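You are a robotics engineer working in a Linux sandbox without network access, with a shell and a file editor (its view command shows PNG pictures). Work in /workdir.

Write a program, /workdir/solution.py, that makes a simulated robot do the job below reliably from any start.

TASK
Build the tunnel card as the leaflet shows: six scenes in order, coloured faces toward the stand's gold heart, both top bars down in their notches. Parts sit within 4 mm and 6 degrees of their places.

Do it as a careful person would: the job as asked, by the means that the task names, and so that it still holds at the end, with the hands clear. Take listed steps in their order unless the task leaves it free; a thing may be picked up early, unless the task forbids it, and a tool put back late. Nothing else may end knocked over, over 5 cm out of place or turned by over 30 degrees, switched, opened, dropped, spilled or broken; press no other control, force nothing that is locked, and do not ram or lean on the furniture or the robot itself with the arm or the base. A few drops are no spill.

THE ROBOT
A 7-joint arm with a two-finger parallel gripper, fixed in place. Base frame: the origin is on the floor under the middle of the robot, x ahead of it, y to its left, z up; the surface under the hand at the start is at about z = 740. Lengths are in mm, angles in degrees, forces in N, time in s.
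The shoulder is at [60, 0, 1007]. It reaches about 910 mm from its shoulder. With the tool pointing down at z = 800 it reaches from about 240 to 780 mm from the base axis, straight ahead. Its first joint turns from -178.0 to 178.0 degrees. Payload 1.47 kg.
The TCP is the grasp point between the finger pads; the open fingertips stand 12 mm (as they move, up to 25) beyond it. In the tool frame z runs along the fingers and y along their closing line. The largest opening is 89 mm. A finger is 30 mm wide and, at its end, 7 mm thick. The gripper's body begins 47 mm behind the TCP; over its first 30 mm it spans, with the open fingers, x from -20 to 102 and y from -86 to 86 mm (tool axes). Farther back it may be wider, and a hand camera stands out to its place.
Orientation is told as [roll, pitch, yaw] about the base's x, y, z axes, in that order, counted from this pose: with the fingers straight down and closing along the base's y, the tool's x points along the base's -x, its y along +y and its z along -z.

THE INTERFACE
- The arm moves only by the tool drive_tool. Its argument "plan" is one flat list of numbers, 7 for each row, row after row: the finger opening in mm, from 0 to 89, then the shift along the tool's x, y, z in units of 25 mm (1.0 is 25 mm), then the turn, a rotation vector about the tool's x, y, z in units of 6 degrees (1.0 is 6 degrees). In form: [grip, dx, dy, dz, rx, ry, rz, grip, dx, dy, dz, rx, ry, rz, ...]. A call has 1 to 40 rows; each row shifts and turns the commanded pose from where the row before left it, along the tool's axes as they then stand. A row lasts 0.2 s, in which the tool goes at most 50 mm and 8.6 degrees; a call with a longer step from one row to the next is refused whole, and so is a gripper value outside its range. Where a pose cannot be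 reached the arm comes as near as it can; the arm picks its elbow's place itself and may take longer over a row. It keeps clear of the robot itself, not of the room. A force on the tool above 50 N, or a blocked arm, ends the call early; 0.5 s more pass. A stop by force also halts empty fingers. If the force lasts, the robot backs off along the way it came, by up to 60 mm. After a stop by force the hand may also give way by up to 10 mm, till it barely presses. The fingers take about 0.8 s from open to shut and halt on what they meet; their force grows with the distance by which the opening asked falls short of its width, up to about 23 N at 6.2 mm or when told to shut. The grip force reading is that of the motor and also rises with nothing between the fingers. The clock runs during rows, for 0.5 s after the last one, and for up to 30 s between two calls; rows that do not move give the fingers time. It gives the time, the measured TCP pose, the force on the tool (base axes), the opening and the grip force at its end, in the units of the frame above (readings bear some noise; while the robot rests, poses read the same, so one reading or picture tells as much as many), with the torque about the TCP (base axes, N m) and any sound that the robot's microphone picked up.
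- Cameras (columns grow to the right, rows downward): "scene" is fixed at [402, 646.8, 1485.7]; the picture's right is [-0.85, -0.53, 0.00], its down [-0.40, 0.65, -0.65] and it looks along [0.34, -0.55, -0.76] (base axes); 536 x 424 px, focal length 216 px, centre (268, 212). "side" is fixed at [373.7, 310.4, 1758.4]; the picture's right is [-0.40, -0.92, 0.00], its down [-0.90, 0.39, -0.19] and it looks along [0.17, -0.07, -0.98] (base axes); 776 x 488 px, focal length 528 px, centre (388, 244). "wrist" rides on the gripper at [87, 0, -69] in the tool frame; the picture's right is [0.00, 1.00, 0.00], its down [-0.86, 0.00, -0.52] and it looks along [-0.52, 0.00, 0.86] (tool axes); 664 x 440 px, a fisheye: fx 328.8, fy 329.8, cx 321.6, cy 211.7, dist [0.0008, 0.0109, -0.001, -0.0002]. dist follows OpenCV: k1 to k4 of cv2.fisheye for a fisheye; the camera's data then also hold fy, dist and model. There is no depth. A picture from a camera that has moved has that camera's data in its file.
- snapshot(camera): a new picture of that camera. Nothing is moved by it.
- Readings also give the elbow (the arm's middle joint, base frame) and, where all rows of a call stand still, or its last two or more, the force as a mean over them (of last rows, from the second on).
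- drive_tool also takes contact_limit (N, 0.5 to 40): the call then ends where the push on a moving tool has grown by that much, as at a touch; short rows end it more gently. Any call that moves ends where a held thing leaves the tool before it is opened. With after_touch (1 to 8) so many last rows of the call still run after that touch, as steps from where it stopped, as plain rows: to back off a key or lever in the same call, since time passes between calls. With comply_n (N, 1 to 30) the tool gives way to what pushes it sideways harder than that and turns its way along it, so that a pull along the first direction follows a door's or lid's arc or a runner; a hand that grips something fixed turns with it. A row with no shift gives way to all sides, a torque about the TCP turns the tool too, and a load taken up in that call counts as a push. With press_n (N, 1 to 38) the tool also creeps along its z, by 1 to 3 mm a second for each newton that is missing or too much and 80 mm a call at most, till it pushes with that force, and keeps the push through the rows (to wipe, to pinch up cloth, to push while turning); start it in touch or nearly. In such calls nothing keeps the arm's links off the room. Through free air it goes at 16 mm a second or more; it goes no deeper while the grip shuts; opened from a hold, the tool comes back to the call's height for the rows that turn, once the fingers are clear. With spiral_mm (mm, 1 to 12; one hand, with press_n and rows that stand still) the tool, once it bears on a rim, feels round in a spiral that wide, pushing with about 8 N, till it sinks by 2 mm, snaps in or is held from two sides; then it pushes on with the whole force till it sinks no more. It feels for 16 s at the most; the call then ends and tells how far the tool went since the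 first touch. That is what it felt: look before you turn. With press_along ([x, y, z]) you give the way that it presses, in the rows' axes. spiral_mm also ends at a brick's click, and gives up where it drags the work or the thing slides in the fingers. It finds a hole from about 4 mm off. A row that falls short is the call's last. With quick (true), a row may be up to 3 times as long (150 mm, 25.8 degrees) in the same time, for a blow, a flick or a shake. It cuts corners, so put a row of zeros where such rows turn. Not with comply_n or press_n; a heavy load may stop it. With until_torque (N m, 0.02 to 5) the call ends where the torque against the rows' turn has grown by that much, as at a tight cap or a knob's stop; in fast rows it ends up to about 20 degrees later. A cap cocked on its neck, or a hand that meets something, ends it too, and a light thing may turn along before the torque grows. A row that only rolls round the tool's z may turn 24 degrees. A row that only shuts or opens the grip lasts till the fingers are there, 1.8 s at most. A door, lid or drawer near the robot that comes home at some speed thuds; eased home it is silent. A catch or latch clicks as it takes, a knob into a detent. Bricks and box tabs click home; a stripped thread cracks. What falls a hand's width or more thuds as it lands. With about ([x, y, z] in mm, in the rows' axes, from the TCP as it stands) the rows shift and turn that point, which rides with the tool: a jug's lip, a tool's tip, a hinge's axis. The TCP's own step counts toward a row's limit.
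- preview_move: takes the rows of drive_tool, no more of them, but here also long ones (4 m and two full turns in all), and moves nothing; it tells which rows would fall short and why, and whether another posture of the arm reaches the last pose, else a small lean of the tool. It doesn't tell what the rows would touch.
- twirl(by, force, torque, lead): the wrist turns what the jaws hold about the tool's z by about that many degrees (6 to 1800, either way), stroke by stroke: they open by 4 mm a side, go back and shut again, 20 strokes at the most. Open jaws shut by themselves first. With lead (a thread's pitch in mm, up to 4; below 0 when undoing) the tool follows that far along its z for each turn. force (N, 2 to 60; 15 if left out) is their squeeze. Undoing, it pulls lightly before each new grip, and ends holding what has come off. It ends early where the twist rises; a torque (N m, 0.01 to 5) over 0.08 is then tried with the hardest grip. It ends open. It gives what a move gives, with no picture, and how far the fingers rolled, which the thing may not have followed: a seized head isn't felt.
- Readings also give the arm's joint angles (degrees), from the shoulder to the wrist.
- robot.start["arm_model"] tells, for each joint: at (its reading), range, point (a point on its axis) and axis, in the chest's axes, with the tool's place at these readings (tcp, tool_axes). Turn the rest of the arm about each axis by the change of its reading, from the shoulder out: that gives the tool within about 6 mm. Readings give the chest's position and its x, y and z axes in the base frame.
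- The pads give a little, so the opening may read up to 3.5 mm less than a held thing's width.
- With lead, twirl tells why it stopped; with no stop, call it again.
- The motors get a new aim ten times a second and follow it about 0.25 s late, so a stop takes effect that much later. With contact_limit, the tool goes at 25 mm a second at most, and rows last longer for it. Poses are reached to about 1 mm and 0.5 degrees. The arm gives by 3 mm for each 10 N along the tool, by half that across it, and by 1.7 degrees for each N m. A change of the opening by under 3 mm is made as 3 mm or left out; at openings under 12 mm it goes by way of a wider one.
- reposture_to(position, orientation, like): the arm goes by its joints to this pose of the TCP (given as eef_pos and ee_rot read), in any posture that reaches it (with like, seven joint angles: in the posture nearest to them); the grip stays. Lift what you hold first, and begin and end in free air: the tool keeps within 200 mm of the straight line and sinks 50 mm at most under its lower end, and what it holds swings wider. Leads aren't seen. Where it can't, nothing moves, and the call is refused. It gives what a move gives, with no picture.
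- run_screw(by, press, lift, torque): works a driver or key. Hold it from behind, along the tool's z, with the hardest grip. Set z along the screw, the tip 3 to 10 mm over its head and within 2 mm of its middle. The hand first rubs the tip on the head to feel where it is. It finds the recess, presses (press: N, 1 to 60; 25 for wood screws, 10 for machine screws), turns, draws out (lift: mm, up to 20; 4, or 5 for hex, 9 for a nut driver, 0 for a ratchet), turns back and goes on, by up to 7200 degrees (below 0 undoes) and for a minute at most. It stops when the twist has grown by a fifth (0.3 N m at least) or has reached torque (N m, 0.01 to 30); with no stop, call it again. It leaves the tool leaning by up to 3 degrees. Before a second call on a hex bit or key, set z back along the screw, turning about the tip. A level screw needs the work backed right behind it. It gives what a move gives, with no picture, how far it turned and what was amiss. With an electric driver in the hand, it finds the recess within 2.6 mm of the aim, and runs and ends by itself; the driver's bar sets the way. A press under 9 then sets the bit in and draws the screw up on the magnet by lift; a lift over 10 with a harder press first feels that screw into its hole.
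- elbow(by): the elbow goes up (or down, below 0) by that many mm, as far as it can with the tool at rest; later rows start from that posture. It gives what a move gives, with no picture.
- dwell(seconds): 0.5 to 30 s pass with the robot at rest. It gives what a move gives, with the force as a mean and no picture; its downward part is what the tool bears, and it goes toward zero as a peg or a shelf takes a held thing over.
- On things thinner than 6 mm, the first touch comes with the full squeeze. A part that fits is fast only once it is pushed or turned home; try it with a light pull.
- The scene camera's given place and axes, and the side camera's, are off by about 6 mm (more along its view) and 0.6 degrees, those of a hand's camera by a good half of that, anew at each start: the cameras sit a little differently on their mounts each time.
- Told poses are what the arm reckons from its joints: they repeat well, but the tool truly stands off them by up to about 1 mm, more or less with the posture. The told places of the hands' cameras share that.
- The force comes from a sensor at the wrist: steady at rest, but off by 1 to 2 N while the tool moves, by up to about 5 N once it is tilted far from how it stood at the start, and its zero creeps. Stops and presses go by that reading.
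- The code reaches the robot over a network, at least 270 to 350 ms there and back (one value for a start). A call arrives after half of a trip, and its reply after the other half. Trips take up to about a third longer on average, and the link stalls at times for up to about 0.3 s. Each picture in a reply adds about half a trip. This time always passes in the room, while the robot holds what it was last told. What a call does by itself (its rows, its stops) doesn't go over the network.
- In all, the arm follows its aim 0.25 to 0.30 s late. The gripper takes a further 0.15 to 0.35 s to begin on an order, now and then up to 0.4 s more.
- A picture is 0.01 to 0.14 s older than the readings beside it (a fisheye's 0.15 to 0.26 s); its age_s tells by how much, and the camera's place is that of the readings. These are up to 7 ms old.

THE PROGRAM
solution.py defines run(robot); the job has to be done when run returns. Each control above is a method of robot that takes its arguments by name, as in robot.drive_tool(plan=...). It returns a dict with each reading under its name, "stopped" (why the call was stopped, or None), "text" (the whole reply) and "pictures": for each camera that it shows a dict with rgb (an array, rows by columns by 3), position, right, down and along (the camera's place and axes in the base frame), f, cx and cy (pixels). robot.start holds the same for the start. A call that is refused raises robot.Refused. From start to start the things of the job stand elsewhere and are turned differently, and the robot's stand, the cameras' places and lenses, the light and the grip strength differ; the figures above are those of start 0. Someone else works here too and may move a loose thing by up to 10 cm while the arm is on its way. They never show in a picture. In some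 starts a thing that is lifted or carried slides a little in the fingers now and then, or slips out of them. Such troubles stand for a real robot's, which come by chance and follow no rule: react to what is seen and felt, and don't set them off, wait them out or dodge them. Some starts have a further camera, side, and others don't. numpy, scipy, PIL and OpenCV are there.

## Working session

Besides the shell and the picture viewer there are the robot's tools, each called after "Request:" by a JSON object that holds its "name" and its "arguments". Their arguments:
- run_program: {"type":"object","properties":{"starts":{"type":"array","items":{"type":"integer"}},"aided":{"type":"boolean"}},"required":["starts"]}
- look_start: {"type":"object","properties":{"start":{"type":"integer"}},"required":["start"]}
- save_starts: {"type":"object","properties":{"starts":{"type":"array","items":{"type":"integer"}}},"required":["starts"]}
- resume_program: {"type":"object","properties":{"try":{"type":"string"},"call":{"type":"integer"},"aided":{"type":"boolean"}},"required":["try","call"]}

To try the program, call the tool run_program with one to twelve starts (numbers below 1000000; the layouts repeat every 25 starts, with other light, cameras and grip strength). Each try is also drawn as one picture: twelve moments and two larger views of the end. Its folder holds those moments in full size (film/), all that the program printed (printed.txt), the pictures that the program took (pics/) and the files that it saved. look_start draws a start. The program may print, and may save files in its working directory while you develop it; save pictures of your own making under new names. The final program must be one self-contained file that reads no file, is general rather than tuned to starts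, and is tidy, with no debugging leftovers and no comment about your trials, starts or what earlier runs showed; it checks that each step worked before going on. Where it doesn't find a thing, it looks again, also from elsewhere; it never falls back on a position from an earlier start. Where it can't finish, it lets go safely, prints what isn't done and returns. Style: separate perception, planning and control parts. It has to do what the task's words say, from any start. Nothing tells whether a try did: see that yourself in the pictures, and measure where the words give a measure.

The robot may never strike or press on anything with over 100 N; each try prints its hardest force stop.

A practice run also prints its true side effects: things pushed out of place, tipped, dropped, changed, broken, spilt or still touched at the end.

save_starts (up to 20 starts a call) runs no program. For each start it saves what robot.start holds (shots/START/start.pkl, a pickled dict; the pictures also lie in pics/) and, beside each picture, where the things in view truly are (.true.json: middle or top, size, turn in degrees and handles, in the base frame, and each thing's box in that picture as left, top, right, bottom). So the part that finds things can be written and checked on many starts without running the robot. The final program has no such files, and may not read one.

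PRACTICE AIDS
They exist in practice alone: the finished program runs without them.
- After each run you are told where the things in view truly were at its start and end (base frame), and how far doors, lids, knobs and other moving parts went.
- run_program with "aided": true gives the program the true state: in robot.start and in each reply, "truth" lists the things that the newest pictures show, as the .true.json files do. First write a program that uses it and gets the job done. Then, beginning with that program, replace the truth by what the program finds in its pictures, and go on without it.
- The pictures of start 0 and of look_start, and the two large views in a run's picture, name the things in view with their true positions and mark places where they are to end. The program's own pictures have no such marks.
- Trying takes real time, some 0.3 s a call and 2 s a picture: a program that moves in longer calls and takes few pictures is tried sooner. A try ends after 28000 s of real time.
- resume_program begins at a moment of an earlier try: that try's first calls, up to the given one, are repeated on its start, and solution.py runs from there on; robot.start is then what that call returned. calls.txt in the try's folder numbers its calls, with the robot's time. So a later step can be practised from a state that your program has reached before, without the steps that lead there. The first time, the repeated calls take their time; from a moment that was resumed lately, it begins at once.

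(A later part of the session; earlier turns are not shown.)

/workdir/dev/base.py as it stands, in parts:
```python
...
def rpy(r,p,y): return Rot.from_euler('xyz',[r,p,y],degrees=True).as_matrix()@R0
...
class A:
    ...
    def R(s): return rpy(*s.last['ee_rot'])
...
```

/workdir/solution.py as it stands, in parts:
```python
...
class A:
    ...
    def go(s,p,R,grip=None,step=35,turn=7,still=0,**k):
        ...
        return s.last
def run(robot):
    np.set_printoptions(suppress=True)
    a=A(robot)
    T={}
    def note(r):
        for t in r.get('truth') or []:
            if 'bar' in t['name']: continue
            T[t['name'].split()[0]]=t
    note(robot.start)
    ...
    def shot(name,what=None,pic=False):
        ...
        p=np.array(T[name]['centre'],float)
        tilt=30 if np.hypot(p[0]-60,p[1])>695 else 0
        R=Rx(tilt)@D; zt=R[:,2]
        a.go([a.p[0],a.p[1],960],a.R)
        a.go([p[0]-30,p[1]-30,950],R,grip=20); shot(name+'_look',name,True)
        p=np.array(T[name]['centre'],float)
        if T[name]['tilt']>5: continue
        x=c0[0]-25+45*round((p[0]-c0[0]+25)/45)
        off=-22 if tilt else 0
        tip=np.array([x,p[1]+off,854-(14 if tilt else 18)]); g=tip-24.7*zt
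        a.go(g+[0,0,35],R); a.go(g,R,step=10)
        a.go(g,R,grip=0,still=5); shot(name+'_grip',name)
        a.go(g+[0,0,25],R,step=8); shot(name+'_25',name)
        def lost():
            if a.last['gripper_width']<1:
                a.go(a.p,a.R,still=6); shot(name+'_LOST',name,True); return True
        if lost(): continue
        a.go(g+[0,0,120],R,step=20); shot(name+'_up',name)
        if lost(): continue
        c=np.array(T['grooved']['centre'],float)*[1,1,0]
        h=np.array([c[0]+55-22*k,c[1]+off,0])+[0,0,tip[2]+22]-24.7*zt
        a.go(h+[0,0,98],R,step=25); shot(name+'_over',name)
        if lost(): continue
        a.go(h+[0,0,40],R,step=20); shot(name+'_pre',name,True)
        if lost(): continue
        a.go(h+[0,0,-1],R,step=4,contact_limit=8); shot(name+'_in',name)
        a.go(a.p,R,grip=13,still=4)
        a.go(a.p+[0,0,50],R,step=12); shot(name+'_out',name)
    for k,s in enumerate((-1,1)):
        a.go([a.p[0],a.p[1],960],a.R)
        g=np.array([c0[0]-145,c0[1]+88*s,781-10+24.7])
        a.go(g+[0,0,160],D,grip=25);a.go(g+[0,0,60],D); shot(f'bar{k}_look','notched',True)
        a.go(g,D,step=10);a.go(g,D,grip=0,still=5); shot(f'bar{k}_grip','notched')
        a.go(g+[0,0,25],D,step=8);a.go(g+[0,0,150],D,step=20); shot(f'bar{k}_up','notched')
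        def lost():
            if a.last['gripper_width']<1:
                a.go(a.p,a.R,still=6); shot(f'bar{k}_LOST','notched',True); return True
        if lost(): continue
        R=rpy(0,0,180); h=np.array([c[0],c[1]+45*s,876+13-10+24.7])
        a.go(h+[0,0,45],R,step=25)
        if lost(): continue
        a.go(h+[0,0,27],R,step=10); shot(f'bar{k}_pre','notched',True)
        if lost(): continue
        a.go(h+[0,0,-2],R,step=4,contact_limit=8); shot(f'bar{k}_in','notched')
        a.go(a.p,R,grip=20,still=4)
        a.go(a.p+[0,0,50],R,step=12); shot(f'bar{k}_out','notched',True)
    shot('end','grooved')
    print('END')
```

```bash
cd /workdir; grep -E "mountain" runs/008_start0/printed.txt | cut -c1-110; grep -E "cottage" runs/008_start{1,2,4,8,9}/printed.txt | grep -E "pre" | cut -c1-130
python3 - <<'E'
s=open('solution.py').read()
s=s.replace("def run(robot):","LOG=open('log.txt','w')\nimport builtins\ndef print(*a): builtins.print(*a,file=LOG,flush=True)\ndef run(robot):")
s=s.replace("(14 if tilt else 18)","(28 if tilt else 34)").replace("off=-22 if tilt else 0","off=-10 if tilt else 0")
s=s.replace("a.go(g+[0,0,35],R); a.go(g,R,step=10)","a.go(g+[0,0,50],R); a.go(g,R,step=10)")
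s=s.replace("a.go(a.p+[0,0,50],R,step=12); shot(name+'_out',name)","a.go(a.p+[0,0,60],R,step=12); shot(name+'_out',name)")
s=s.replace("781-10+24.7","781-22+24.7").replace("876+13-10+24.7","876+13-22+24.7").replace("h+[0,0,-2],R,step=4,contact_limit=8); shot(f'bar{k}_in'","h+[0,0,10],R,step=4,contact_limit=8); shot(f'bar{k}_in'")
open('solution.py','w').write(s)
E
```

```text
T 44.8 mountain_look [563.0, 515.0, 801.0] -90.0 2 rel [  30.2   31.1 -149.2] w 20.0 0.0
T 51.3 mountain_grip [562.0, 515.0, 801.0] -90.0 0 rel [  0.1  33.9 -60. ] w 2.0 19.8
T 53.0 mountain_25 [561.0, 514.0, 812.0] -90.0 1 rel [ -0.1  33.6 -74.6] w 2.0 20.2
T 54.9 mountain_up [562.0, 514.0, 907.0] -90.0 0 rel [ -0.2  33.5 -74.1] w 2.0 19.6
T 57.8 mountain_over [666.0, 289.0, 907.0] -90.0 0 rel [  0.4  33.6 -74.3] w 2.0 19.9
T 59.4 mountain_pre [665.0, 289.0, 850.0] -90.0 1 rel [ -0.9  34.  -73.4] w 2.0 19.3
T 63.0 mountain_in [665.0, 290.0, 824.0] -90.0 0 rel [ -0.6  33.1 -73.7] w 2.0 19.1
T 66.8 mountain_out [665.0, 290.0, 823.0] -90.0 0 rel [  -0.3   33.9 -125.1] w 12.8 0.1
runs/008_start1/printed.txt:T 107.8 cottage_pre [621.0, 289.0, 864.0] -90.0 0 rel [ -0.6  33.8 -60.1] w 2.0 24.1
runs/008_start2/printed.txt:T 101.7 cottage_pre [622.0, 290.0, 863.0] -90.0 0 rel [  0.4  34.6 -60.3] w 1.9 24.2
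runs/008_start4/printed.txt:T 100.6 cottage_pre [621.0, 191.0, 863.0] -90.0 0 rel [ -0.8  35.  -60.3] w 2.2 24.2
runs/008_start8/printed.txt:T 99.7 cottage_pre [622.0, 241.0, 865.0] -90.0 0 rel [  0.5  34.7 -58.7] w 1.9 24.7
runs/008_start9/printed.txt:T 103.6 cottage_pre [522.0, 341.0, 864.0] -90.0 0 rel [  0.4  35.5 -60.3] w 2.0 23.9
```

Request:
{"name": "run_program", "arguments": {"starts": [0,3,6,7,10,11,13,15,16,17,18,19], "aided": true}}

```text
start 0: the program ran to its end; ended at 224 s after 119 calls; force stops 0; side effects: none; picture: runs/009_start0/film.png
truly, at the start (base frame, mm): sky scene card middle [609.0, 65.0, 801.0], turned -90.0 degrees; mountain scene card middle [563.0, 515.0, 801.0], turned -90.0 degrees; forest scene card middle [654.0, 65.0, 801.0], turned -90.0 degrees; cottage scene card middle [654.0, 515.0, 801.0], turned -90.0 degrees; garden scene card middle [564.0, 65.0, 801.0], turned -90.0 degrees; window scene card middle [605.0, 515.0, 802.0], turned -90.0 degrees; notched top bar middle [487.0, 378.0, 765.0], turned 0.0 degrees; notched top bar middle [487.0, 202.0, 765.0], turned 0.0 degrees
truly, at the end (base frame, mm): sky scene card middle [687.0, 290.0, 823.0], turned -90.0 degrees; mountain scene card middle [665.0, 290.0, 823.0], turned -90.0 degrees; forest scene card middle [643.0, 290.0, 823.0], turned -90.0 degrees; cottage scene card middle [621.0, 291.0, 823.0], turned -90.0 degrees; garden scene card middle [599.0, 291.0, 823.0], turned -90.0 degrees; window scene card middle [577.0, 290.0, 823.0], turned -90.0 degrees; notched top bar middle [632.0, 335.0, 873.0], turned -91.0 degrees; notched top bar middle [632.0, 245.0, 873.0], turned -90.0 degrees; grooved card stand middle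 [632.0, 290.0, 775.0], turned -90.0 degrees; teal work board middle [572.0, 290.0, 752.0], turned -90.0 degrees; tunnel card leaflet middle [894.0, 303.0, 873.0], turned -79.0 degrees

start 3: the program ran to its end; ended at 201 s after 115 calls; force stops 0; side effects: none; picture: runs/009_start3/film.png
truly, at the start (base frame, mm): sky scene card middle [609.0, 65.0, 801.0], turned -90.0 degrees; mountain scene card middle [563.0, 515.0, 801.0], turned -90.0 degrees; forest scene card middle [654.0, 65.0, 801.0], turned -90.0 degrees; cottage scene card middle [654.0, 515.0, 801.0], turned -90.0 degrees; garden scene card middle [564.0, 65.0, 801.0], turned -90.0 degrees; window scene card middle [605.0, 515.0, 802.0], turned -90.0 degrees; notched top bar middle [487.0, 378.0, 765.0], turned 0.0 degrees; notched top bar middle [487.0, 202.0, 765.0], turned 0.0 degrees; teal work board middle [572.0, 290.0, 752.0], turned -90.0 degrees; grooved card stand middle [632.0, 290.0, 775.0], turned -90.0 degrees
truly, at the end (base frame, mm): sky scene card middle [686.0, 278.0, 823.0], turned -90.0 degrees; mountain scene card middle [664.0, 277.0, 823.0], turned -90.0 degrees; forest scene card middle [643.0, 278.0, 823.0], turned -90.0 degrees; cottage scene card middle [616.0, 277.0, 831.0], turned -97.0 degrees; garden scene card middle [562.0, 66.0, 801.0], turned -90.0 degrees; window scene card middle [575.0, 277.0, 824.0], turned -90.0 degrees; notched top bar middle [634.0, 319.0, 896.0], turned -92.0 degrees; notched top bar middle [628.0, 232.0, 881.0], turned -89.0 degrees; grooved card stand middle [631.0, 277.0, 775.0], turned -90.0 degrees; teal work board middle [572.0, 290.0, 752.0], turned -90.0 degrees; tunnel card leaflet middle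 [892.0, 265.0, 873.0], turned -89.0 degrees

start 6: the program ran to its end; ended at 217 s after 115 calls; force stops 0; side effects: none; picture: runs/009_start6/film.png
truly, at the start (base frame, mm): sky scene card middle [609.0, -35.0, 801.0], turned -90.0 degrees; mountain scene card middle [564.0, 415.0, 801.0], turned -90.0 degrees; forest scene card middle [654.0, -35.0, 801.0], turned -90.0 degrees; cottage scene card middle [654.0, 415.0, 801.0], turned -90.0 degrees; garden scene card middle [564.0, -35.0, 801.0], turned -90.0 degrees; window scene card middle [605.0, 415.0, 802.0], turned -90.0 degrees; notched top bar middle [487.0, 278.0, 765.0], turned 0.0 degrees; notched top bar middle [487.0, 102.0, 765.0], turned 0.0 degrees
truly, at the end (base frame, mm): sky scene card middle [687.0, 190.0, 823.0], turned -90.0 degrees; mountain scene card middle [665.0, 191.0, 823.0], turned -90.0 degrees; forest scene card middle [643.0, 190.0, 823.0], turned -90.0 degrees; cottage scene card middle [621.0, 190.0, 823.0], turned -90.0 degrees; garden scene card middle [599.0, 190.0, 823.0], turned -90.0 degrees; window scene card middle [577.0, 190.0, 823.0], turned -90.0 degrees; notched top bar middle [632.0, 235.0, 873.0], turned -90.0 degrees; notched top bar middle [530.0, 110.0, 765.0], turned -21.0 degrees; grooved card stand middle [632.0, 190.0, 775.0], turned -90.0 degrees; teal work board middle [572.0, 190.0, 752.0], turned -90.0 degrees; tunnel card leaflet middle [887.0, 277.0, 873.0], turned -96.0 degrees

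start 7: the program ran to its end; ended at 203 s after 114 calls; force stops 0; side effects: none; picture: runs/009_start7/film.png
truly, at the start (base frame, mm): sky scene card middle [609.0, -35.0, 801.0], turned -90.0 degrees; mountain scene card middle [564.0, 415.0, 801.0], turned -90.0 degrees; forest scene card middle [654.0, -35.0, 801.0], turned -90.0 degrees; cottage scene card middle [654.0, 415.0, 801.0], turned -90.0 degrees; garden scene card middle [564.0, -35.0, 801.0], turned -90.0 degrees; window scene card middle [605.0, 415.0, 802.0], turned -90.0 degrees; notched top bar middle [487.0, 278.0, 765.0], turned 0.0 degrees; notched top bar middle [487.0, 102.0, 765.0], turned 0.0 degrees; teal work board middle [572.0, 190.0, 752.0], turned -90.0 degrees; grooved card stand middle [632.0, 190.0, 775.0], turned -90.0 degrees
truly, at the end (base frame, mm): sky scene card middle [687.0, 189.0, 823.0], turned -90.0 degrees; mountain scene card middle [665.0, 189.0, 823.0], turned -90.0 degrees; forest scene card middle [643.0, 190.0, 823.0], turned -90.0 degrees; cottage scene card middle [621.0, 190.0, 823.0], turned -90.0 degrees; garden scene card middle [599.0, 189.0, 823.0], turned -90.0 degrees; window scene card middle [577.0, 190.0, 823.0], turned -90.0 degrees; notched top bar middle [465.0, 281.0, 759.0], turned 178.0 degrees; notched top bar middle [632.0, 145.0, 873.0], turned -90.0 degrees; teal work board middle [572.0, 190.0, 752.0], turned -90.0 degrees; grooved card stand middle [632.0, 190.0, 775.0], turned -90.0 degrees; tunnel card leaflet middle [881.0, 224.0, 873.0], turned -86.0 degrees

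start 10: the program ran to its end; ended at 208 s after 115 calls; force stops 0; side effects: none; picture: runs/009_start10/film.png
truly, at the start (base frame, mm): sky scene card middle [609.0, -35.0, 801.0], turned -90.0 degrees; mountain scene card middle [564.0, 415.0, 801.0], turned -90.0 degrees; forest scene card middle [654.0, -35.0, 801.0], turned -90.0 degrees; cottage scene card middle [654.0, 415.0, 801.0], turned -90.0 degrees; garden scene card middle [564.0, -35.0, 801.0], turned -90.0 degrees; window scene card middle [605.0, 415.0, 802.0], turned -90.0 degrees; notched top bar middle [487.0, 278.0, 765.0], turned 0.0 degrees; notched top bar middle [487.0, 102.0, 765.0], turned 0.0 degrees
truly, at the end (base frame, mm): sky scene card middle [687.0, 191.0, 823.0], turned -90.0 degrees; mountain scene card middle [665.0, 190.0, 823.0], turned -90.0 degrees; forest scene card middle [643.0, 191.0, 823.0], turned -90.0 degrees; cottage scene card middle [621.0, 190.0, 823.0], turned -90.0 degrees; garden scene card middle [562.0, -34.0, 801.0], turned -90.0 degrees; window scene card middle [577.0, 190.0, 823.0], turned -90.0 degrees; notched top bar middle [632.0, 235.0, 873.0], turned -89.0 degrees; notched top bar middle [632.0, 145.0, 873.0], turned -90.0 degrees; grooved card stand middle [632.0, 190.0, 775.0], turned -90.0 degrees; teal work board middle [572.0, 190.0, 752.0], turned -90.0 degrees; tunnel card leaflet middle [857.0, 199.0, 873.0], turned -90.0 degrees

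start 11: the program ran to its end; ended at 212 s after 116 calls; force stops 0; side effects: none; picture: runs/009_start11/film.png
truly, at the start (base frame, mm): sky scene card middle [509.0, 115.0, 801.0], turned -90.0 degrees; mountain scene card middle [464.0, 565.0, 801.0], turned -90.0 degrees; forest scene card middle [554.0, 115.0, 801.0], turned -90.0 degrees; cottage scene card middle [554.0, 565.0, 801.0], turned -90.0 degrees; garden scene card middle [464.0, 115.0, 801.0], turned -90.0 degrees; window scene card middle [505.0, 565.0, 802.0], turned -90.0 degrees; notched top bar middle [387.0, 428.0, 765.0], turned 0.0 degrees; notched top bar middle [387.0, 252.0, 765.0], turned 0.0 degrees; grooved card stand middle [532.0, 340.0, 775.0], turned -90.0 degrees; teal work board middle [472.0, 340.0, 752.0], turned -90.0 degrees; tunnel card leaflet middle [800.0, 327.0, 873.0], turned -82.0 degrees
truly, at the end (base frame, mm): sky scene card middle [587.0, 340.0, 823.0], turned -90.0 degrees; mountain scene card middle [565.0, 340.0, 823.0], turned -90.0 degrees; forest scene card middle [543.0, 340.0, 823.0], turned -90.0 degrees; cottage scene card middle [521.0, 340.0, 823.0], turned -90.0 degrees; garden scene card middle [499.0, 340.0, 823.0], turned -90.0 degrees; window scene card middle [561.0, 546.0, 764.0], turned -89.0 degrees; notched top bar middle [532.0, 385.0, 873.0], turned -90.0 degrees; notched top bar middle [532.0, 295.0, 873.0], turned -90.0 degrees; grooved card stand middle [532.0, 340.0, 775.0], turned -90.0 degrees; teal work board middle [472.0, 340.0, 752.0], turned -90.0 degrees; tunnel card leaflet middle [800.0, 327.0, 873.0], turned -82.0 degrees

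start 13: the program ran to its end; ended at 215 s after 119 calls; force stops 0; side effects: none; picture: runs/009_start13/film.png
truly, at the start (base frame, mm): sky scene card middle [509.0, -35.0, 801.0], turned -90.0 degrees; mountain scene card middle [464.0, 415.0, 801.0], turned -90.0 degrees; forest scene card middle [554.0, -35.0, 801.0], turned -90.0 degrees; cottage scene card middle [554.0, 415.0, 801.0], turned -90.0 degrees; garden scene card middle [464.0, -35.0, 801.0], turned -90.0 degrees; window scene card middle [505.0, 415.0, 802.0], turned -90.0 degrees; notched top bar middle [387.0, 278.0, 765.0], turned 0.0 degrees; notched top bar middle [387.0, 102.0, 765.0], turned 0.0 degrees; grooved card stand middle [532.0, 190.0, 775.0], turned -90.0 degrees; teal work board middle [472.0, 190.0, 752.0], turned -90.0 degrees; tunnel card leaflet middle [796.0, 164.0, 873.0], turned -79.0 degrees
truly, at the end (base frame, mm): sky scene card middle [595.0, 127.0, 823.0], turned -99.0 degrees; mountain scene card middle [573.0, 131.0, 823.0], turned -99.0 degrees; forest scene card middle [552.0, 134.0, 823.0], turned -99.0 degrees; cottage scene card middle [545.0, 154.0, 848.0], turned -119.0 degrees; garden scene card middle [508.0, 141.0, 823.0], turned -99.0 degrees; window scene card middle [487.0, 144.0, 824.0], turned -99.0 degrees; notched top bar middle [524.0, 188.0, 889.0], turned -69.0 degrees; notched top bar middle [535.0, 93.0, 878.0], turned -99.0 degrees; grooved card stand middle [540.0, 136.0, 775.0], turned -99.0 degrees; teal work board middle [472.0, 190.0, 752.0], turned -90.0 degrees; tunnel card leaflet middle [796.0, 164.0, 873.0], turned -79.0 degrees

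start 15: the program ran to its end; ended at 210 s after 119 calls; force stops 0; side effects: none; picture: runs/009_start15/film.png
truly, at the start (base frame, mm): sky scene card middle [509.0, 115.0, 801.0], turned -90.0 degrees; mountain scene card middle [463.0, 565.0, 801.0], turned -90.0 degrees; forest scene card middle [554.0, 115.0, 801.0], turned -90.0 degrees; cottage scene card middle [554.0, 565.0, 801.0], turned -90.0 degrees; garden scene card middle [464.0, 115.0, 801.0], turned -90.0 degrees; window scene card middle [505.0, 565.0, 802.0], turned -90.0 degrees; notched top bar middle [387.0, 428.0, 765.0], turned 0.0 degrees; notched top bar middle [387.0, 252.0, 765.0], turned 0.0 degrees
truly, at the end (base frame, mm): sky scene card middle [587.0, 340.0, 823.0], turned -90.0 degrees; mountain scene card middle [565.0, 340.0, 823.0], turned -90.0 degrees; forest scene card middle [543.0, 340.0, 823.0], turned -90.0 degrees; cottage scene card middle [521.0, 340.0, 823.0], turned -90.0 degrees; garden scene card middle [499.0, 340.0, 823.0], turned -90.0 degrees; window scene card middle [477.0, 340.0, 823.0], turned -90.0 degrees; notched top bar middle [531.0, 385.0, 873.0], turned -90.0 degrees; notched top bar middle [532.0, 295.0, 873.0], turned -90.0 degrees; grooved card stand middle [532.0, 340.0, 775.0], turned -90.0 degrees; teal work board middle [472.0, 340.0, 752.0], turned -90.0 degrees; tunnel card leaflet middle [777.0, 299.0, 873.0], turned -91.0 degrees

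start 16: the program ran to its end; ended at 213 s after 119 calls; force stops 0; side effects: none; picture: runs/009_start16/film.png
truly, at the start (base frame, mm): sky scene card middle [509.0, 65.0, 801.0], turned -90.0 degrees; mountain scene card middle [463.0, 515.0, 801.0], turned -90.0 degrees; forest scene card middle [554.0, 65.0, 801.0], turned -90.0 degrees; cottage scene card middle [554.0, 515.0, 801.0], turned -90.0 degrees; garden scene card middle [464.0, 65.0, 801.0], turned -90.0 degrees; window scene card middle [505.0, 515.0, 802.0], turned -90.0 degrees; notched top bar middle [387.0, 378.0, 765.0], turned 0.0 degrees; notched top bar middle [387.0, 202.0, 765.0], turned 0.0 degrees; grooved card stand middle [532.0, 290.0, 775.0], turned -90.0 degrees; teal work board middle [472.0, 290.0, 752.0], turned -90.0 degrees
truly, at the end (base frame, mm): sky scene card middle [587.0, 290.0, 823.0], turned -90.0 degrees; mountain scene card middle [565.0, 290.0, 823.0], turned -90.0 degrees; forest scene card middle [543.0, 290.0, 823.0], turned -90.0 degrees; cottage scene card middle [521.0, 291.0, 823.0], turned -90.0 degrees; garden scene card middle [499.0, 290.0, 823.0], turned -90.0 degrees; window scene card middle [477.0, 291.0, 823.0], turned -90.0 degrees; notched top bar middle [532.0, 335.0, 873.0], turned -90.0 degrees; notched top bar middle [532.0, 245.0, 873.0], turned -90.0 degrees; grooved card stand middle [532.0, 290.0, 775.0], turned -90.0 degrees; teal work board middle [472.0, 290.0, 752.0], turned -90.0 degrees; tunnel card leaflet middle [769.0, 263.0, 873.0], turned -92.0 degrees

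start 17: the program ran to its end; ended at 222 s after 119 calls; force stops 0; side effects: none; picture: runs/009_start17/film.png
truly, at the start (base frame, mm): sky scene card middle [559.0, 15.0, 801.0], turned -90.0 degrees; mountain scene card middle [514.0, 465.0, 801.0], turned -90.0 degrees; forest scene card middle [604.0, 15.0, 801.0], turned -90.0 degrees; cottage scene card middle [604.0, 465.0, 801.0], turned -90.0 degrees; garden scene card middle [514.0, 15.0, 801.0], turned -90.0 degrees; window scene card middle [555.0, 465.0, 802.0], turned -90.0 degrees; notched top bar middle [437.0, 328.0, 765.0], turned 0.0 degrees; notched top bar middle [437.0, 152.0, 765.0], turned 0.0 degrees
truly, at the end (base frame, mm): sky scene card middle [637.0, 240.0, 823.0], turned -90.0 degrees; mountain scene card middle [615.0, 241.0, 823.0], turned -90.0 degrees; forest scene card middle [593.0, 240.0, 823.0], turned -90.0 degrees; cottage scene card middle [571.0, 241.0, 823.0], turned -90.0 degrees; garden scene card middle [549.0, 240.0, 823.0], turned -90.0 degrees; window scene card middle [527.0, 240.0, 823.0], turned -90.0 degrees; notched top bar middle [582.0, 285.0, 873.0], turned -90.0 degrees; notched top bar middle [582.0, 195.0, 873.0], turned -90.0 degrees; grooved card stand middle [582.0, 240.0, 775.0], turned -90.0 degrees; teal work board middle [522.0, 240.0, 752.0], turned -90.0 degrees; tunnel card leaflet middle [838.0, 311.0, 873.0], turned -94.0 degrees

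start 18: the program ran to its end; ended at 203 s after 115 calls; force stops 0; side effects: none; picture: runs/009_start18/film.png
truly, at the start (base frame, mm): sky scene card middle [609.0, 65.0, 801.0], turned -90.0 degrees; mountain scene card middle [563.0, 515.0, 801.0], turned -90.0 degrees; forest scene card middle [654.0, 65.0, 801.0], turned -90.0 degrees; cottage scene card middle [654.0, 515.0, 801.0], turned -90.0 degrees; garden scene card middle [564.0, 65.0, 801.0], turned -90.0 degrees; window scene card middle [605.0, 515.0, 802.0], turned -90.0 degrees; notched top bar middle [487.0, 378.0, 765.0], turned 0.0 degrees; notched top bar middle [487.0, 202.0, 765.0], turned 0.0 degrees; teal work board middle [572.0, 290.0, 752.0], turned -90.0 degrees; grooved card stand middle [632.0, 290.0, 775.0], turned -90.0 degrees
truly, at the end (base frame, mm): sky scene card middle [687.0, 291.0, 823.0], turned -90.0 degrees; mountain scene card middle [665.0, 291.0, 823.0], turned -90.0 degrees; forest scene card middle [643.0, 291.0, 823.0], turned -90.0 degrees; cottage scene card middle [621.0, 291.0, 823.0], turned -90.0 degrees; garden scene card middle [562.0, 65.0, 801.0], turned -90.0 degrees; window scene card middle [577.0, 291.0, 823.0], turned -90.0 degrees; notched top bar middle [632.0, 336.0, 873.0], turned -90.0 degrees; notched top bar middle [632.0, 245.0, 873.0], turned -90.0 degrees; grooved card stand middle [632.0, 290.0, 775.0], turned -90.0 degrees; teal work board middle [572.0, 290.0, 752.0], turned -90.0 degrees; tunnel card leaflet middle [891.0, 250.0, 873.0], turned -85.0 degrees

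start 19: the program ran to its end; ended at 213 s after 119 calls; force stops 0; side effects: none; picture: runs/009_start19/film.png
truly, at the start (base frame, mm): sky scene card middle [559.0, 15.0, 801.0], turned -90.0 degrees; mountain scene card middle [514.0, 465.0, 801.0], turned -90.0 degrees; forest scene card middle [604.0, 15.0, 801.0], turned -90.0 degrees; cottage scene card middle [604.0, 465.0, 801.0], turned -90.0 degrees; garden scene card middle [514.0, 15.0, 801.0], turned -90.0 degrees; window scene card middle [555.0, 465.0, 802.0], turned -90.0 degrees; notched top bar middle [437.0, 328.0, 765.0], turned 0.0 degrees; notched top bar middle [437.0, 152.0, 765.0], turned 0.0 degrees; teal work board middle [522.0, 240.0, 752.0], turned -90.0 degrees; grooved card stand middle [582.0, 240.0, 775.0], turned -90.0 degrees
truly, at the end (base frame, mm): sky scene card middle [637.0, 241.0, 823.0], turned -90.0 degrees; mountain scene card middle [615.0, 240.0, 823.0], turned -90.0 degrees; forest scene card middle [593.0, 240.0, 823.0], turned -90.0 degrees; cottage scene card middle [571.0, 240.0, 823.0], turned -90.0 degrees; garden scene card middle [549.0, 240.0, 823.0], turned -90.0 degrees; window scene card middle [527.0, 240.0, 823.0], turned -90.0 degrees; notched top bar middle [582.0, 285.0, 873.0], turned -90.0 degrees; notched top bar middle [582.0, 195.0, 873.0], turned -90.0 degrees; grooved card stand middle [582.0, 240.0, 775.0], turned -90.0 degrees; teal work board middle [522.0, 240.0, 752.0], turned -90.0 degrees; tunnel card leaflet middle [844.0, 303.0, 873.0], turned -83.0 degrees
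```

```bash
cd /workdir; cat > dev/slips.py <<'E'
import sys,re,glob,numpy as np
for d in sorted(glob.glob(f'runs/{sys.argv[1]}_start*'),key=lambda s:int(s.split('start')[1])):
    out=[];prev=None;force=None
    for l in open(d+'/log.txt'):
        m=re.match(r'T (\S+) (\w+?)_(\w+) \[(.*?)\] (\S+) (\S+) rel \[(.*?)\] w (\S+) (\S+)',l)
        if 'held thing' in l: out.append('LEFT'+l.split(']')[0][7:]+']')
        if not m: continue
        t,n,ph,c,yaw,tilt,rel,w,f=m.groups();rel=np.array(rel.split(),float)
        if ph=='grip': prev=rel; force=force or f
        elif ph in('25','up','over','pre','LOST') :
            if ph=='LOST': out.append(f'{n} LOST [{c}] yaw {yaw} tilt {tilt}')
            elif np.abs(rel-prev).max()>2.6 or int(tilt)>1: out.append(f'{n}_{ph} d={(rel-prev).round()} tilt {tilt} w {w}')
            prev=rel
    print(d[5:],force,'; '.join(out))
E
python3 dev/slips.py 009
```

```text
009_start0 19.4 
009_start3 24.3 forest_25 d=[  1.   1. -24.] tilt 0 w 2.0; cottage_over d=[0. 0. 1.] tilt 2 w 2.0; cottage_pre d=[-0.  1.  0.] tilt 2 w 2.0; LEFT 120.8 [562.5  64.3 935.2]; garden_up d=[ -1.   2. -91.] tilt 0 w 0.0; garden LOST [562.0, 66.0, 801.0] yaw -90.0 tilt 0
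009_start6 24.5 forest_pre d=[-0. -1. -4.] tilt 1 w 1.5; LEFT 188.6 [552.5 122.1 934.2]; bar0 LOST [530.0, 110.0, 765.0] yaw -21.0 tilt 15
009_start7 23.6 bar0_pre d=[-0. -1. -3.] tilt 0 w 6.0; bar1_up d=[ -14.    1. -145.] tilt 58 w 0.7; LEFT 202.6 [487.8 277.5 934.3]; bar1 LOST [465.0, 281.0, 759.0] yaw 178.0 tilt 117
009_start10 19.5 sky_25 d=[  0.   0. -20.] tilt 0 w 2.0; LEFT 127.2 [561.9 -35.8 964.7]; garden_up d=[  -0.    2. -121.] tilt 0 w 0.0; garden LOST [562.0, -34.0, 801.0] yaw -90.0 tilt 0
009_start11 24.2 forest_up d=[  2.  -0. -25.] tilt 1 w 2.0; forest_over d=[-1. -0. -3.] tilt 0 w 2.0; LEFT 155.2 [495.7 470.  966.7]; window_over d=[  65.   54. -157.] tilt 100 w 0.0; window LOST [561.0, 546.0, 764.0] yaw -89.0 tilt 100
009_start13 24.0 bar1_pre d=[-2.  2.  1.] tilt 21 w 6.0
009_start15 22.2 sky_25 d=[  1.   0. -24.] tilt 0 w 1.9
009_start16 24.1 sky_25 d=[  1.   0. -23.] tilt 0 w 2.1; forest_over d=[ 0. -0. -7.] tilt 0 w 2.1; window_over d=[-1.  0. -3.] tilt 0 w 2.1; bar0_pre d=[ 1. -1. -3.] tilt 0 w 6.0
009_start17 24.6 forest_over d=[-0. -0. -3.] tilt 0 w 1.6; garden_up d=[-0. -0. -3.] tilt 0 w 1.6
009_start18 24.3 sky_over d=[-1.  0. -6.] tilt 1 w 2.0; garden_25 d=[  0.   0. -23.] tilt 0 w 2.0; LEFT 122.9 [561.9  64.7 964.9]; garden_up d=[ -1.   0. -97.] tilt 1 w 0.0; garden LOST [561.0, 65.0, 801.0] yaw -90.0 tilt 1; bar1_pre d=[-0. -0. -3.] tilt 1 w 6.0
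009_start19 24.5 
```

```bash
cd /workdir; cat dev/base.py > solution.py; cat >> solution.py <<'E'
def run(robot):
    np.set_printoptions(suppress=True,linewidth=200)
    L=open('log.txt','w')
    a=A(robot)
    a.last=robot.reposture_to(position=[600,190,950],orientation=[0,0,-90],like=[20,20,0,90,0,70,-70])
    C=[a.p,a.R]
    print('rep',a.p,a.last['ee_rot'],file=L)
    def mv(tag,p,R,step=30,still=0,**k):
        p=np.array(p,float)
        rows=a.rows(p,R,20,step,7,C[0],C[1])+[[20,0,0,0,0,0,0]]*still
        t=a.last['time']
        a.last=robot.drive_tool(plan=[float(x) for r in rows for x in r],**k); C[:]=p,R
        print(tag,(a.p-p).round(1),Rot.from_matrix(a.R@R.T).as_rotvec(degrees=True).round(1),round(a.last['time']-t,1),len(rows),a.last['contact_force'],a.last['stopped'],file=L)
    D=rpy(0,0,-90)
    mv('z',[600,190,950],D);mv('z',[600,190,950],D)
    for i in range(2):
        mv('far',[600,-35,930],D); mv(' z',[600,-35,930],D); mv(' z3',[600,-35,930],D,still=3)
        mv('back',[640,190,900],D,still=2); mv(' z',[640,190,900],D)
        for z in(890,880,870,860): mv(' dn',[640,190,z],D,step=4,contact_limit=6)
        mv('up',[640,190,900],D)
        mv(' dn40',[640,190,860],D,step=4,contact_limit=6)
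        mv('up',[640,190,900],D)
        for z in(890,880,870,860): mv(' pl',[640,190,z],D,step=3)
        mv('up',[640,190,900],D)
        for x in(.5,1,1.5,2,1,0): mv(' dx',[640+x,190,900],D)
    import pickle
    print(robot.preview_move(plan=[20,0,8,0,0,0,0,20,0,8,0,0,0,0]),file=L)
    pickle.dump(a.last['joint angles'],open('j.pkl','wb'))
E
```

```text
(no output)
```

Request:
{"name": "run_program", "arguments": {"starts": [4], "aided": true}}

```text
start 4: the program ran to its end; ended at 78 s after 50 calls; force stops 0; side effects: none; picture: runs/010_start4/film.png
truly, at the start (base frame, mm): sky scene card middle [609.0, -35.0, 801.0], turned -90.0 degrees; mountain scene card middle [564.0, 415.0, 801.0], turned -90.0 degrees; forest scene card middle [654.0, -35.0, 801.0], turned -90.0 degrees; cottage scene card middle [654.0, 415.0, 801.0], turned -90.0 degrees; garden scene card middle [564.0, -35.0, 801.0], turned -90.0 degrees; window scene card middle [605.0, 415.0, 802.0], turned -90.0 degrees; notched top bar middle [487.0, 278.0, 765.0], turned 0.0 degrees; notched top bar middle [487.0, 102.0, 765.0], turned 0.0 degrees; teal work board middle [572.0, 190.0, 752.0], turned -90.0 degrees
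truly, at the end (base frame, mm): sky scene card middle [609.0, -35.0, 801.0], turned -90.0 degrees; mountain scene card middle [564.0, 415.0, 801.0], turned -90.0 degrees; forest scene card middle [654.0, -35.0, 801.0], turned -90.0 degrees; cottage scene card middle [654.0, 415.0, 801.0], turned -90.0 degrees; garden scene card middle [564.0, -35.0, 801.0], turned -90.0 degrees; window scene card middle [605.0, 415.0, 802.0], turned -90.0 degrees; notched top bar middle [487.0, 278.0, 765.0], turned 0.0 degrees; notched top bar middle [487.0, 102.0, 765.0], turned 0.0 degrees; grooved card stand middle [632.0, 190.0, 775.0], turned -90.0 degrees; teal work board middle [572.0, 190.0, 752.0], turned -90.0 degrees; tunnel card leaflet middle [860.0, 230.0, 873.0], turned -91.0 degrees
```

```bash
cd /workdir; cut -c1-900 runs/010_start4/log.txt | sed 's/ None//'
```

```text
rep [599.7 190.7 950.5] [-0.2, -0.1, -90.0]
z [ 0.7 -0.6  0. ] [ 0.1 -0.3  0.1] 2.5 1 [0.3, 0.0, 0.2]
z [ 0.7 -0.5  0. ] [ 0.1 -0.3  0.1] 1.1 1 [0.4, 0.1, 0.3]
far [ 0.1 -0.2 -0.8] [ 0.2 -0.3  0.1] 2.5 8 [0.3, 0.1, -0.2]
 z [ 0.1 -0.3 -0.8] [ 0.1 -0.3  0.1] 1.1 1 [-0.1, 0.3, -0.4]
 z3 [ 0.1 -0.3 -0.7] [ 0.1 -0.3  0.1] 1.7 4 [0.5, 0.3, -0.7]
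back [ 0.1 -0.4 -0.6] [ 0.1 -0.3  0.1] 2.9 10 [0.1, -0.4, -0.1]
 z [ 0.1 -0.6 -0.6] [ 0.1 -0.3  0.1] 1.1 1 [0.2, -0.1, -0.2]
 dn [ 0.3 -0.4 -0.4] [ 0.1 -0.3  0.1] 1.5 3 [-0.2, 0.4, 0.0]
 dn [ 0.4 -0.4 -0.3] [ 0.1 -0.3  0.1] 1.5 3 [0.4, 0.1, 0.2]
 dn [ 0.6 -0.4 -0.8] [ 0.1 -0.2  0.1] 1.5 3 [-0.4, 0.1, 0.4]
 dn [ 0.7 -0.2 -0.3] [ 0.1 -0.3  0.1] 1.5 3 [0.4, 0.3, -0.3]
up [ 0.9 -0.4  0.1] [ 0.2 -0.4  0.1] 1.3 2 [0.3, 0.3, -0.4]
 dn40 [ 0.7 -0.7 -0.4] [ 0.1 -0.3  0.1] 2.9 10 [0.4, 0.4, 0.1]
up [ 0.4 -1.1  0.5] [ 0.2 -0.4  0.1] 1.3 2 [0.7, -0.4, -0.3]
 pl [ 0.1 -0.9 -0.2] [ 0.1 -0.3  0.1] 1.7 4 [-0.1, 0.0, 0.0]
 pl [ 0.7 -0.9 -0.2] [ 0.1 -0.3  0.1] 1.6 4 [0.4, 0.4, 0.2]
 pl [ 0.8 -1.2 -0.1] [ 0.1 -0.3  0.1] 1.7 4 [0.1, 0.2, 0.3]
 pl [ 0.8 -0.3 -0.2] [ 0.1 -0.3  0.1] 1.8 4 [-0.1, 0.6, 0.1]
up [ 1.2 -0.8  0. ] [ 0.2 -0.4  0.1] 1.3 2 [1.0, 0.2, -0.2]
 dx [ 0.6 -0.8 -0.5] [ 0.1 -0.3  0.1] 1.1 1 [0.7, -0.2, -0.6]
 dx [ 1.  -0.4 -0.5] [ 0.1 -0.3  0.1] 1.1 1 [0.6, -0.1, 0.4]
 dx [ 0.5 -0.4 -0.4] [ 0.1 -0.3  0.1] 1.1 1 [0.5, -0.1, 0.2]
 dx [ 0.  -0.4 -0.5] [ 0.1 -0.3  0.1] 1.1 1 [0.5, -0.4, 0.3]
 dx [ 1.  -0.4 -0.5] [ 0.1 -0.3  0.1] 1.1 1 [0.5, -0.4, 0.0]
 dx [ 0.9 -0.8 -0.6] [ 0.1 -0.3  0.1] 1.1 1 [0.4, 0.0, 0.1]
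far [ 0.2  0.1 -0.6] [ 0.2 -0.3  0.2] 2.5 8 [-0.3, 0.2, 0.3]
 z [ 0.4 -0.4 -0.3] [ 0.1 -0.3  0.1] 1.1 1 [0.1, -0.2, -0.1]
 z3 [ 0.3 -0.4 -0.3] [ 0.1 -0.3  0.1] 1.6 4 [0.1, 0.2, 0.0]
back [ 0.8 -0.6 -0.7] [ 0.1 -0.3  0.1] 2.9 10 [0.5, 0.6, 0.4]
 z [ 0.7 -0.7 -0.6] [ 0.1 -0.3  0.1] 1.1 1 [0.4, 0.2, 0.3]
 dn [ 0.7 -0.8 -0.3] [ 0.1 -0.3  0.1] 1.5 3 [0.4, -0.1, 0.4]
 dn [ 0.7 -0.7  0. ] [ 0.1 -0.3  0.1] 1.5 3 [0.2, 0.2, 0.2]
 dn [ 1.1 -0.8 -0.4] [ 0.1 -0.2  0.1] 1.5 3 [0.2, 0.1, 0.7]
 dn [ 0.9 -0.7  0.3] [ 0.1 -0.3  0.1] 1.5 3 [0.1, 0.1, 0.3]
up [ 0.1 -0.8  1.1] [ 0.2 -0.4  0.1] 1.3 2 [0.2, 0.2, 0.0]
 dn40 [ 0.6 -0.2 -0.3] [ 0.1 -0.3  0.1] 2.8 10 [0.5, -0.2, 0.3]
up [ 0.  -0.5  0.1] [ 0.2 -0.4  0.1] 1.3 2 [0.1, -0.3, -0.3]
 pl [-0.1 -0.3  0.1] [ 0.1 -0.3  0.1] 1.7 4 [0.0, 0.4, -0.2]
 pl [ 0.4 -0.2  0.3] [ 0.1 -0.3  0.1] 1.7 4 [0.3, 0.0, 0.1]
 pl [ 0.3 -0.3  0.2] [ 0.1 -0.3  0.1] 1.7 4 [0.0, 0.1, 0.3]
 pl [ 0.8 -0.9  0.1] [ 0.1 -0.3  0.1] 1.7 4 [0.1, 0.4, 0.3]
up [ 0.8 -0.8  0.9] [ 0.2 -0.4  0.1] 1.3 2 [0.4, 0.3, 0.4]
 dx [ 0.1 -0.8  0.1] [ 0.1 -0.3  0.1] 1.1 1 [0.6, 0.3, 0.3]
 dx [ 0.3 -0.2  0.3] [ 0.1 -0.3  0.1] 1.1 1 [0.5, 0.3, -0.1]
 dx [-0.2 -0.2  0.4] [ 0.1 -0.3  0.1] 1.1 1 [0.2, 0.2, -0.1]
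 dx [ 0.5 -1.   0.3] [ 0.1 -0.3  0.1] 1.0 1 [-0.2, -0.1, 0.0]
 dx [ 0.4 -0.2  0.5] [ 0.1 -0.3  0.1] 1.1 1 [0.2, -0.4, 0.1]
 dx [ 0.5 -0.8  0.6] [ 0.1 -0.3  0.1] 1.1 1 [0.1, 0.0, 0.4]
{'stopped':, 'text': 'would fall short: row 1, 2 (row 1: the arm is stretched; short by 95.0 mm and 0.0 degrees; no clear posture reaches the last pose from here)', 'would fall short': 'row 1, 2 (row 1: the arm is stretched; short by 95.0 mm and 0.0 degrees; no clear posture reaches the last pose from here)', 'truth': [{'name': 'sky scene card', 'centre': [609.0, -35.0, 801.0], 'size': [144.0, 2.0, 105.0], 'yaw': -90.0, 'tilt': 2, 'foot_top_z': [749.0, 854.0]}, {'name': 'mountain scene card', 'centre': [564.0, 415.0, 801.0], 'size': [144.0, 2.0, 105.0], 'yaw': -90.0, 'tilt': 2, 'foot_top_z': [749.0, 854.0]}, {'name': 'forest scene card', 'centre': [654.0, -35.0, 801.0], 'size': [144.0, 2.0, 105.0], 'yaw': -90.0, 'tilt': 2, 'foot_top_z': [749.0, 854.0]}, {'name': 'cottage scene card', 'centre': [654.0, 415.0, 801.0], 'size': [144.0, 2.0, 105.0], 'yaw': -90.0, 'tilt': 2, 'foot_top_z':
```

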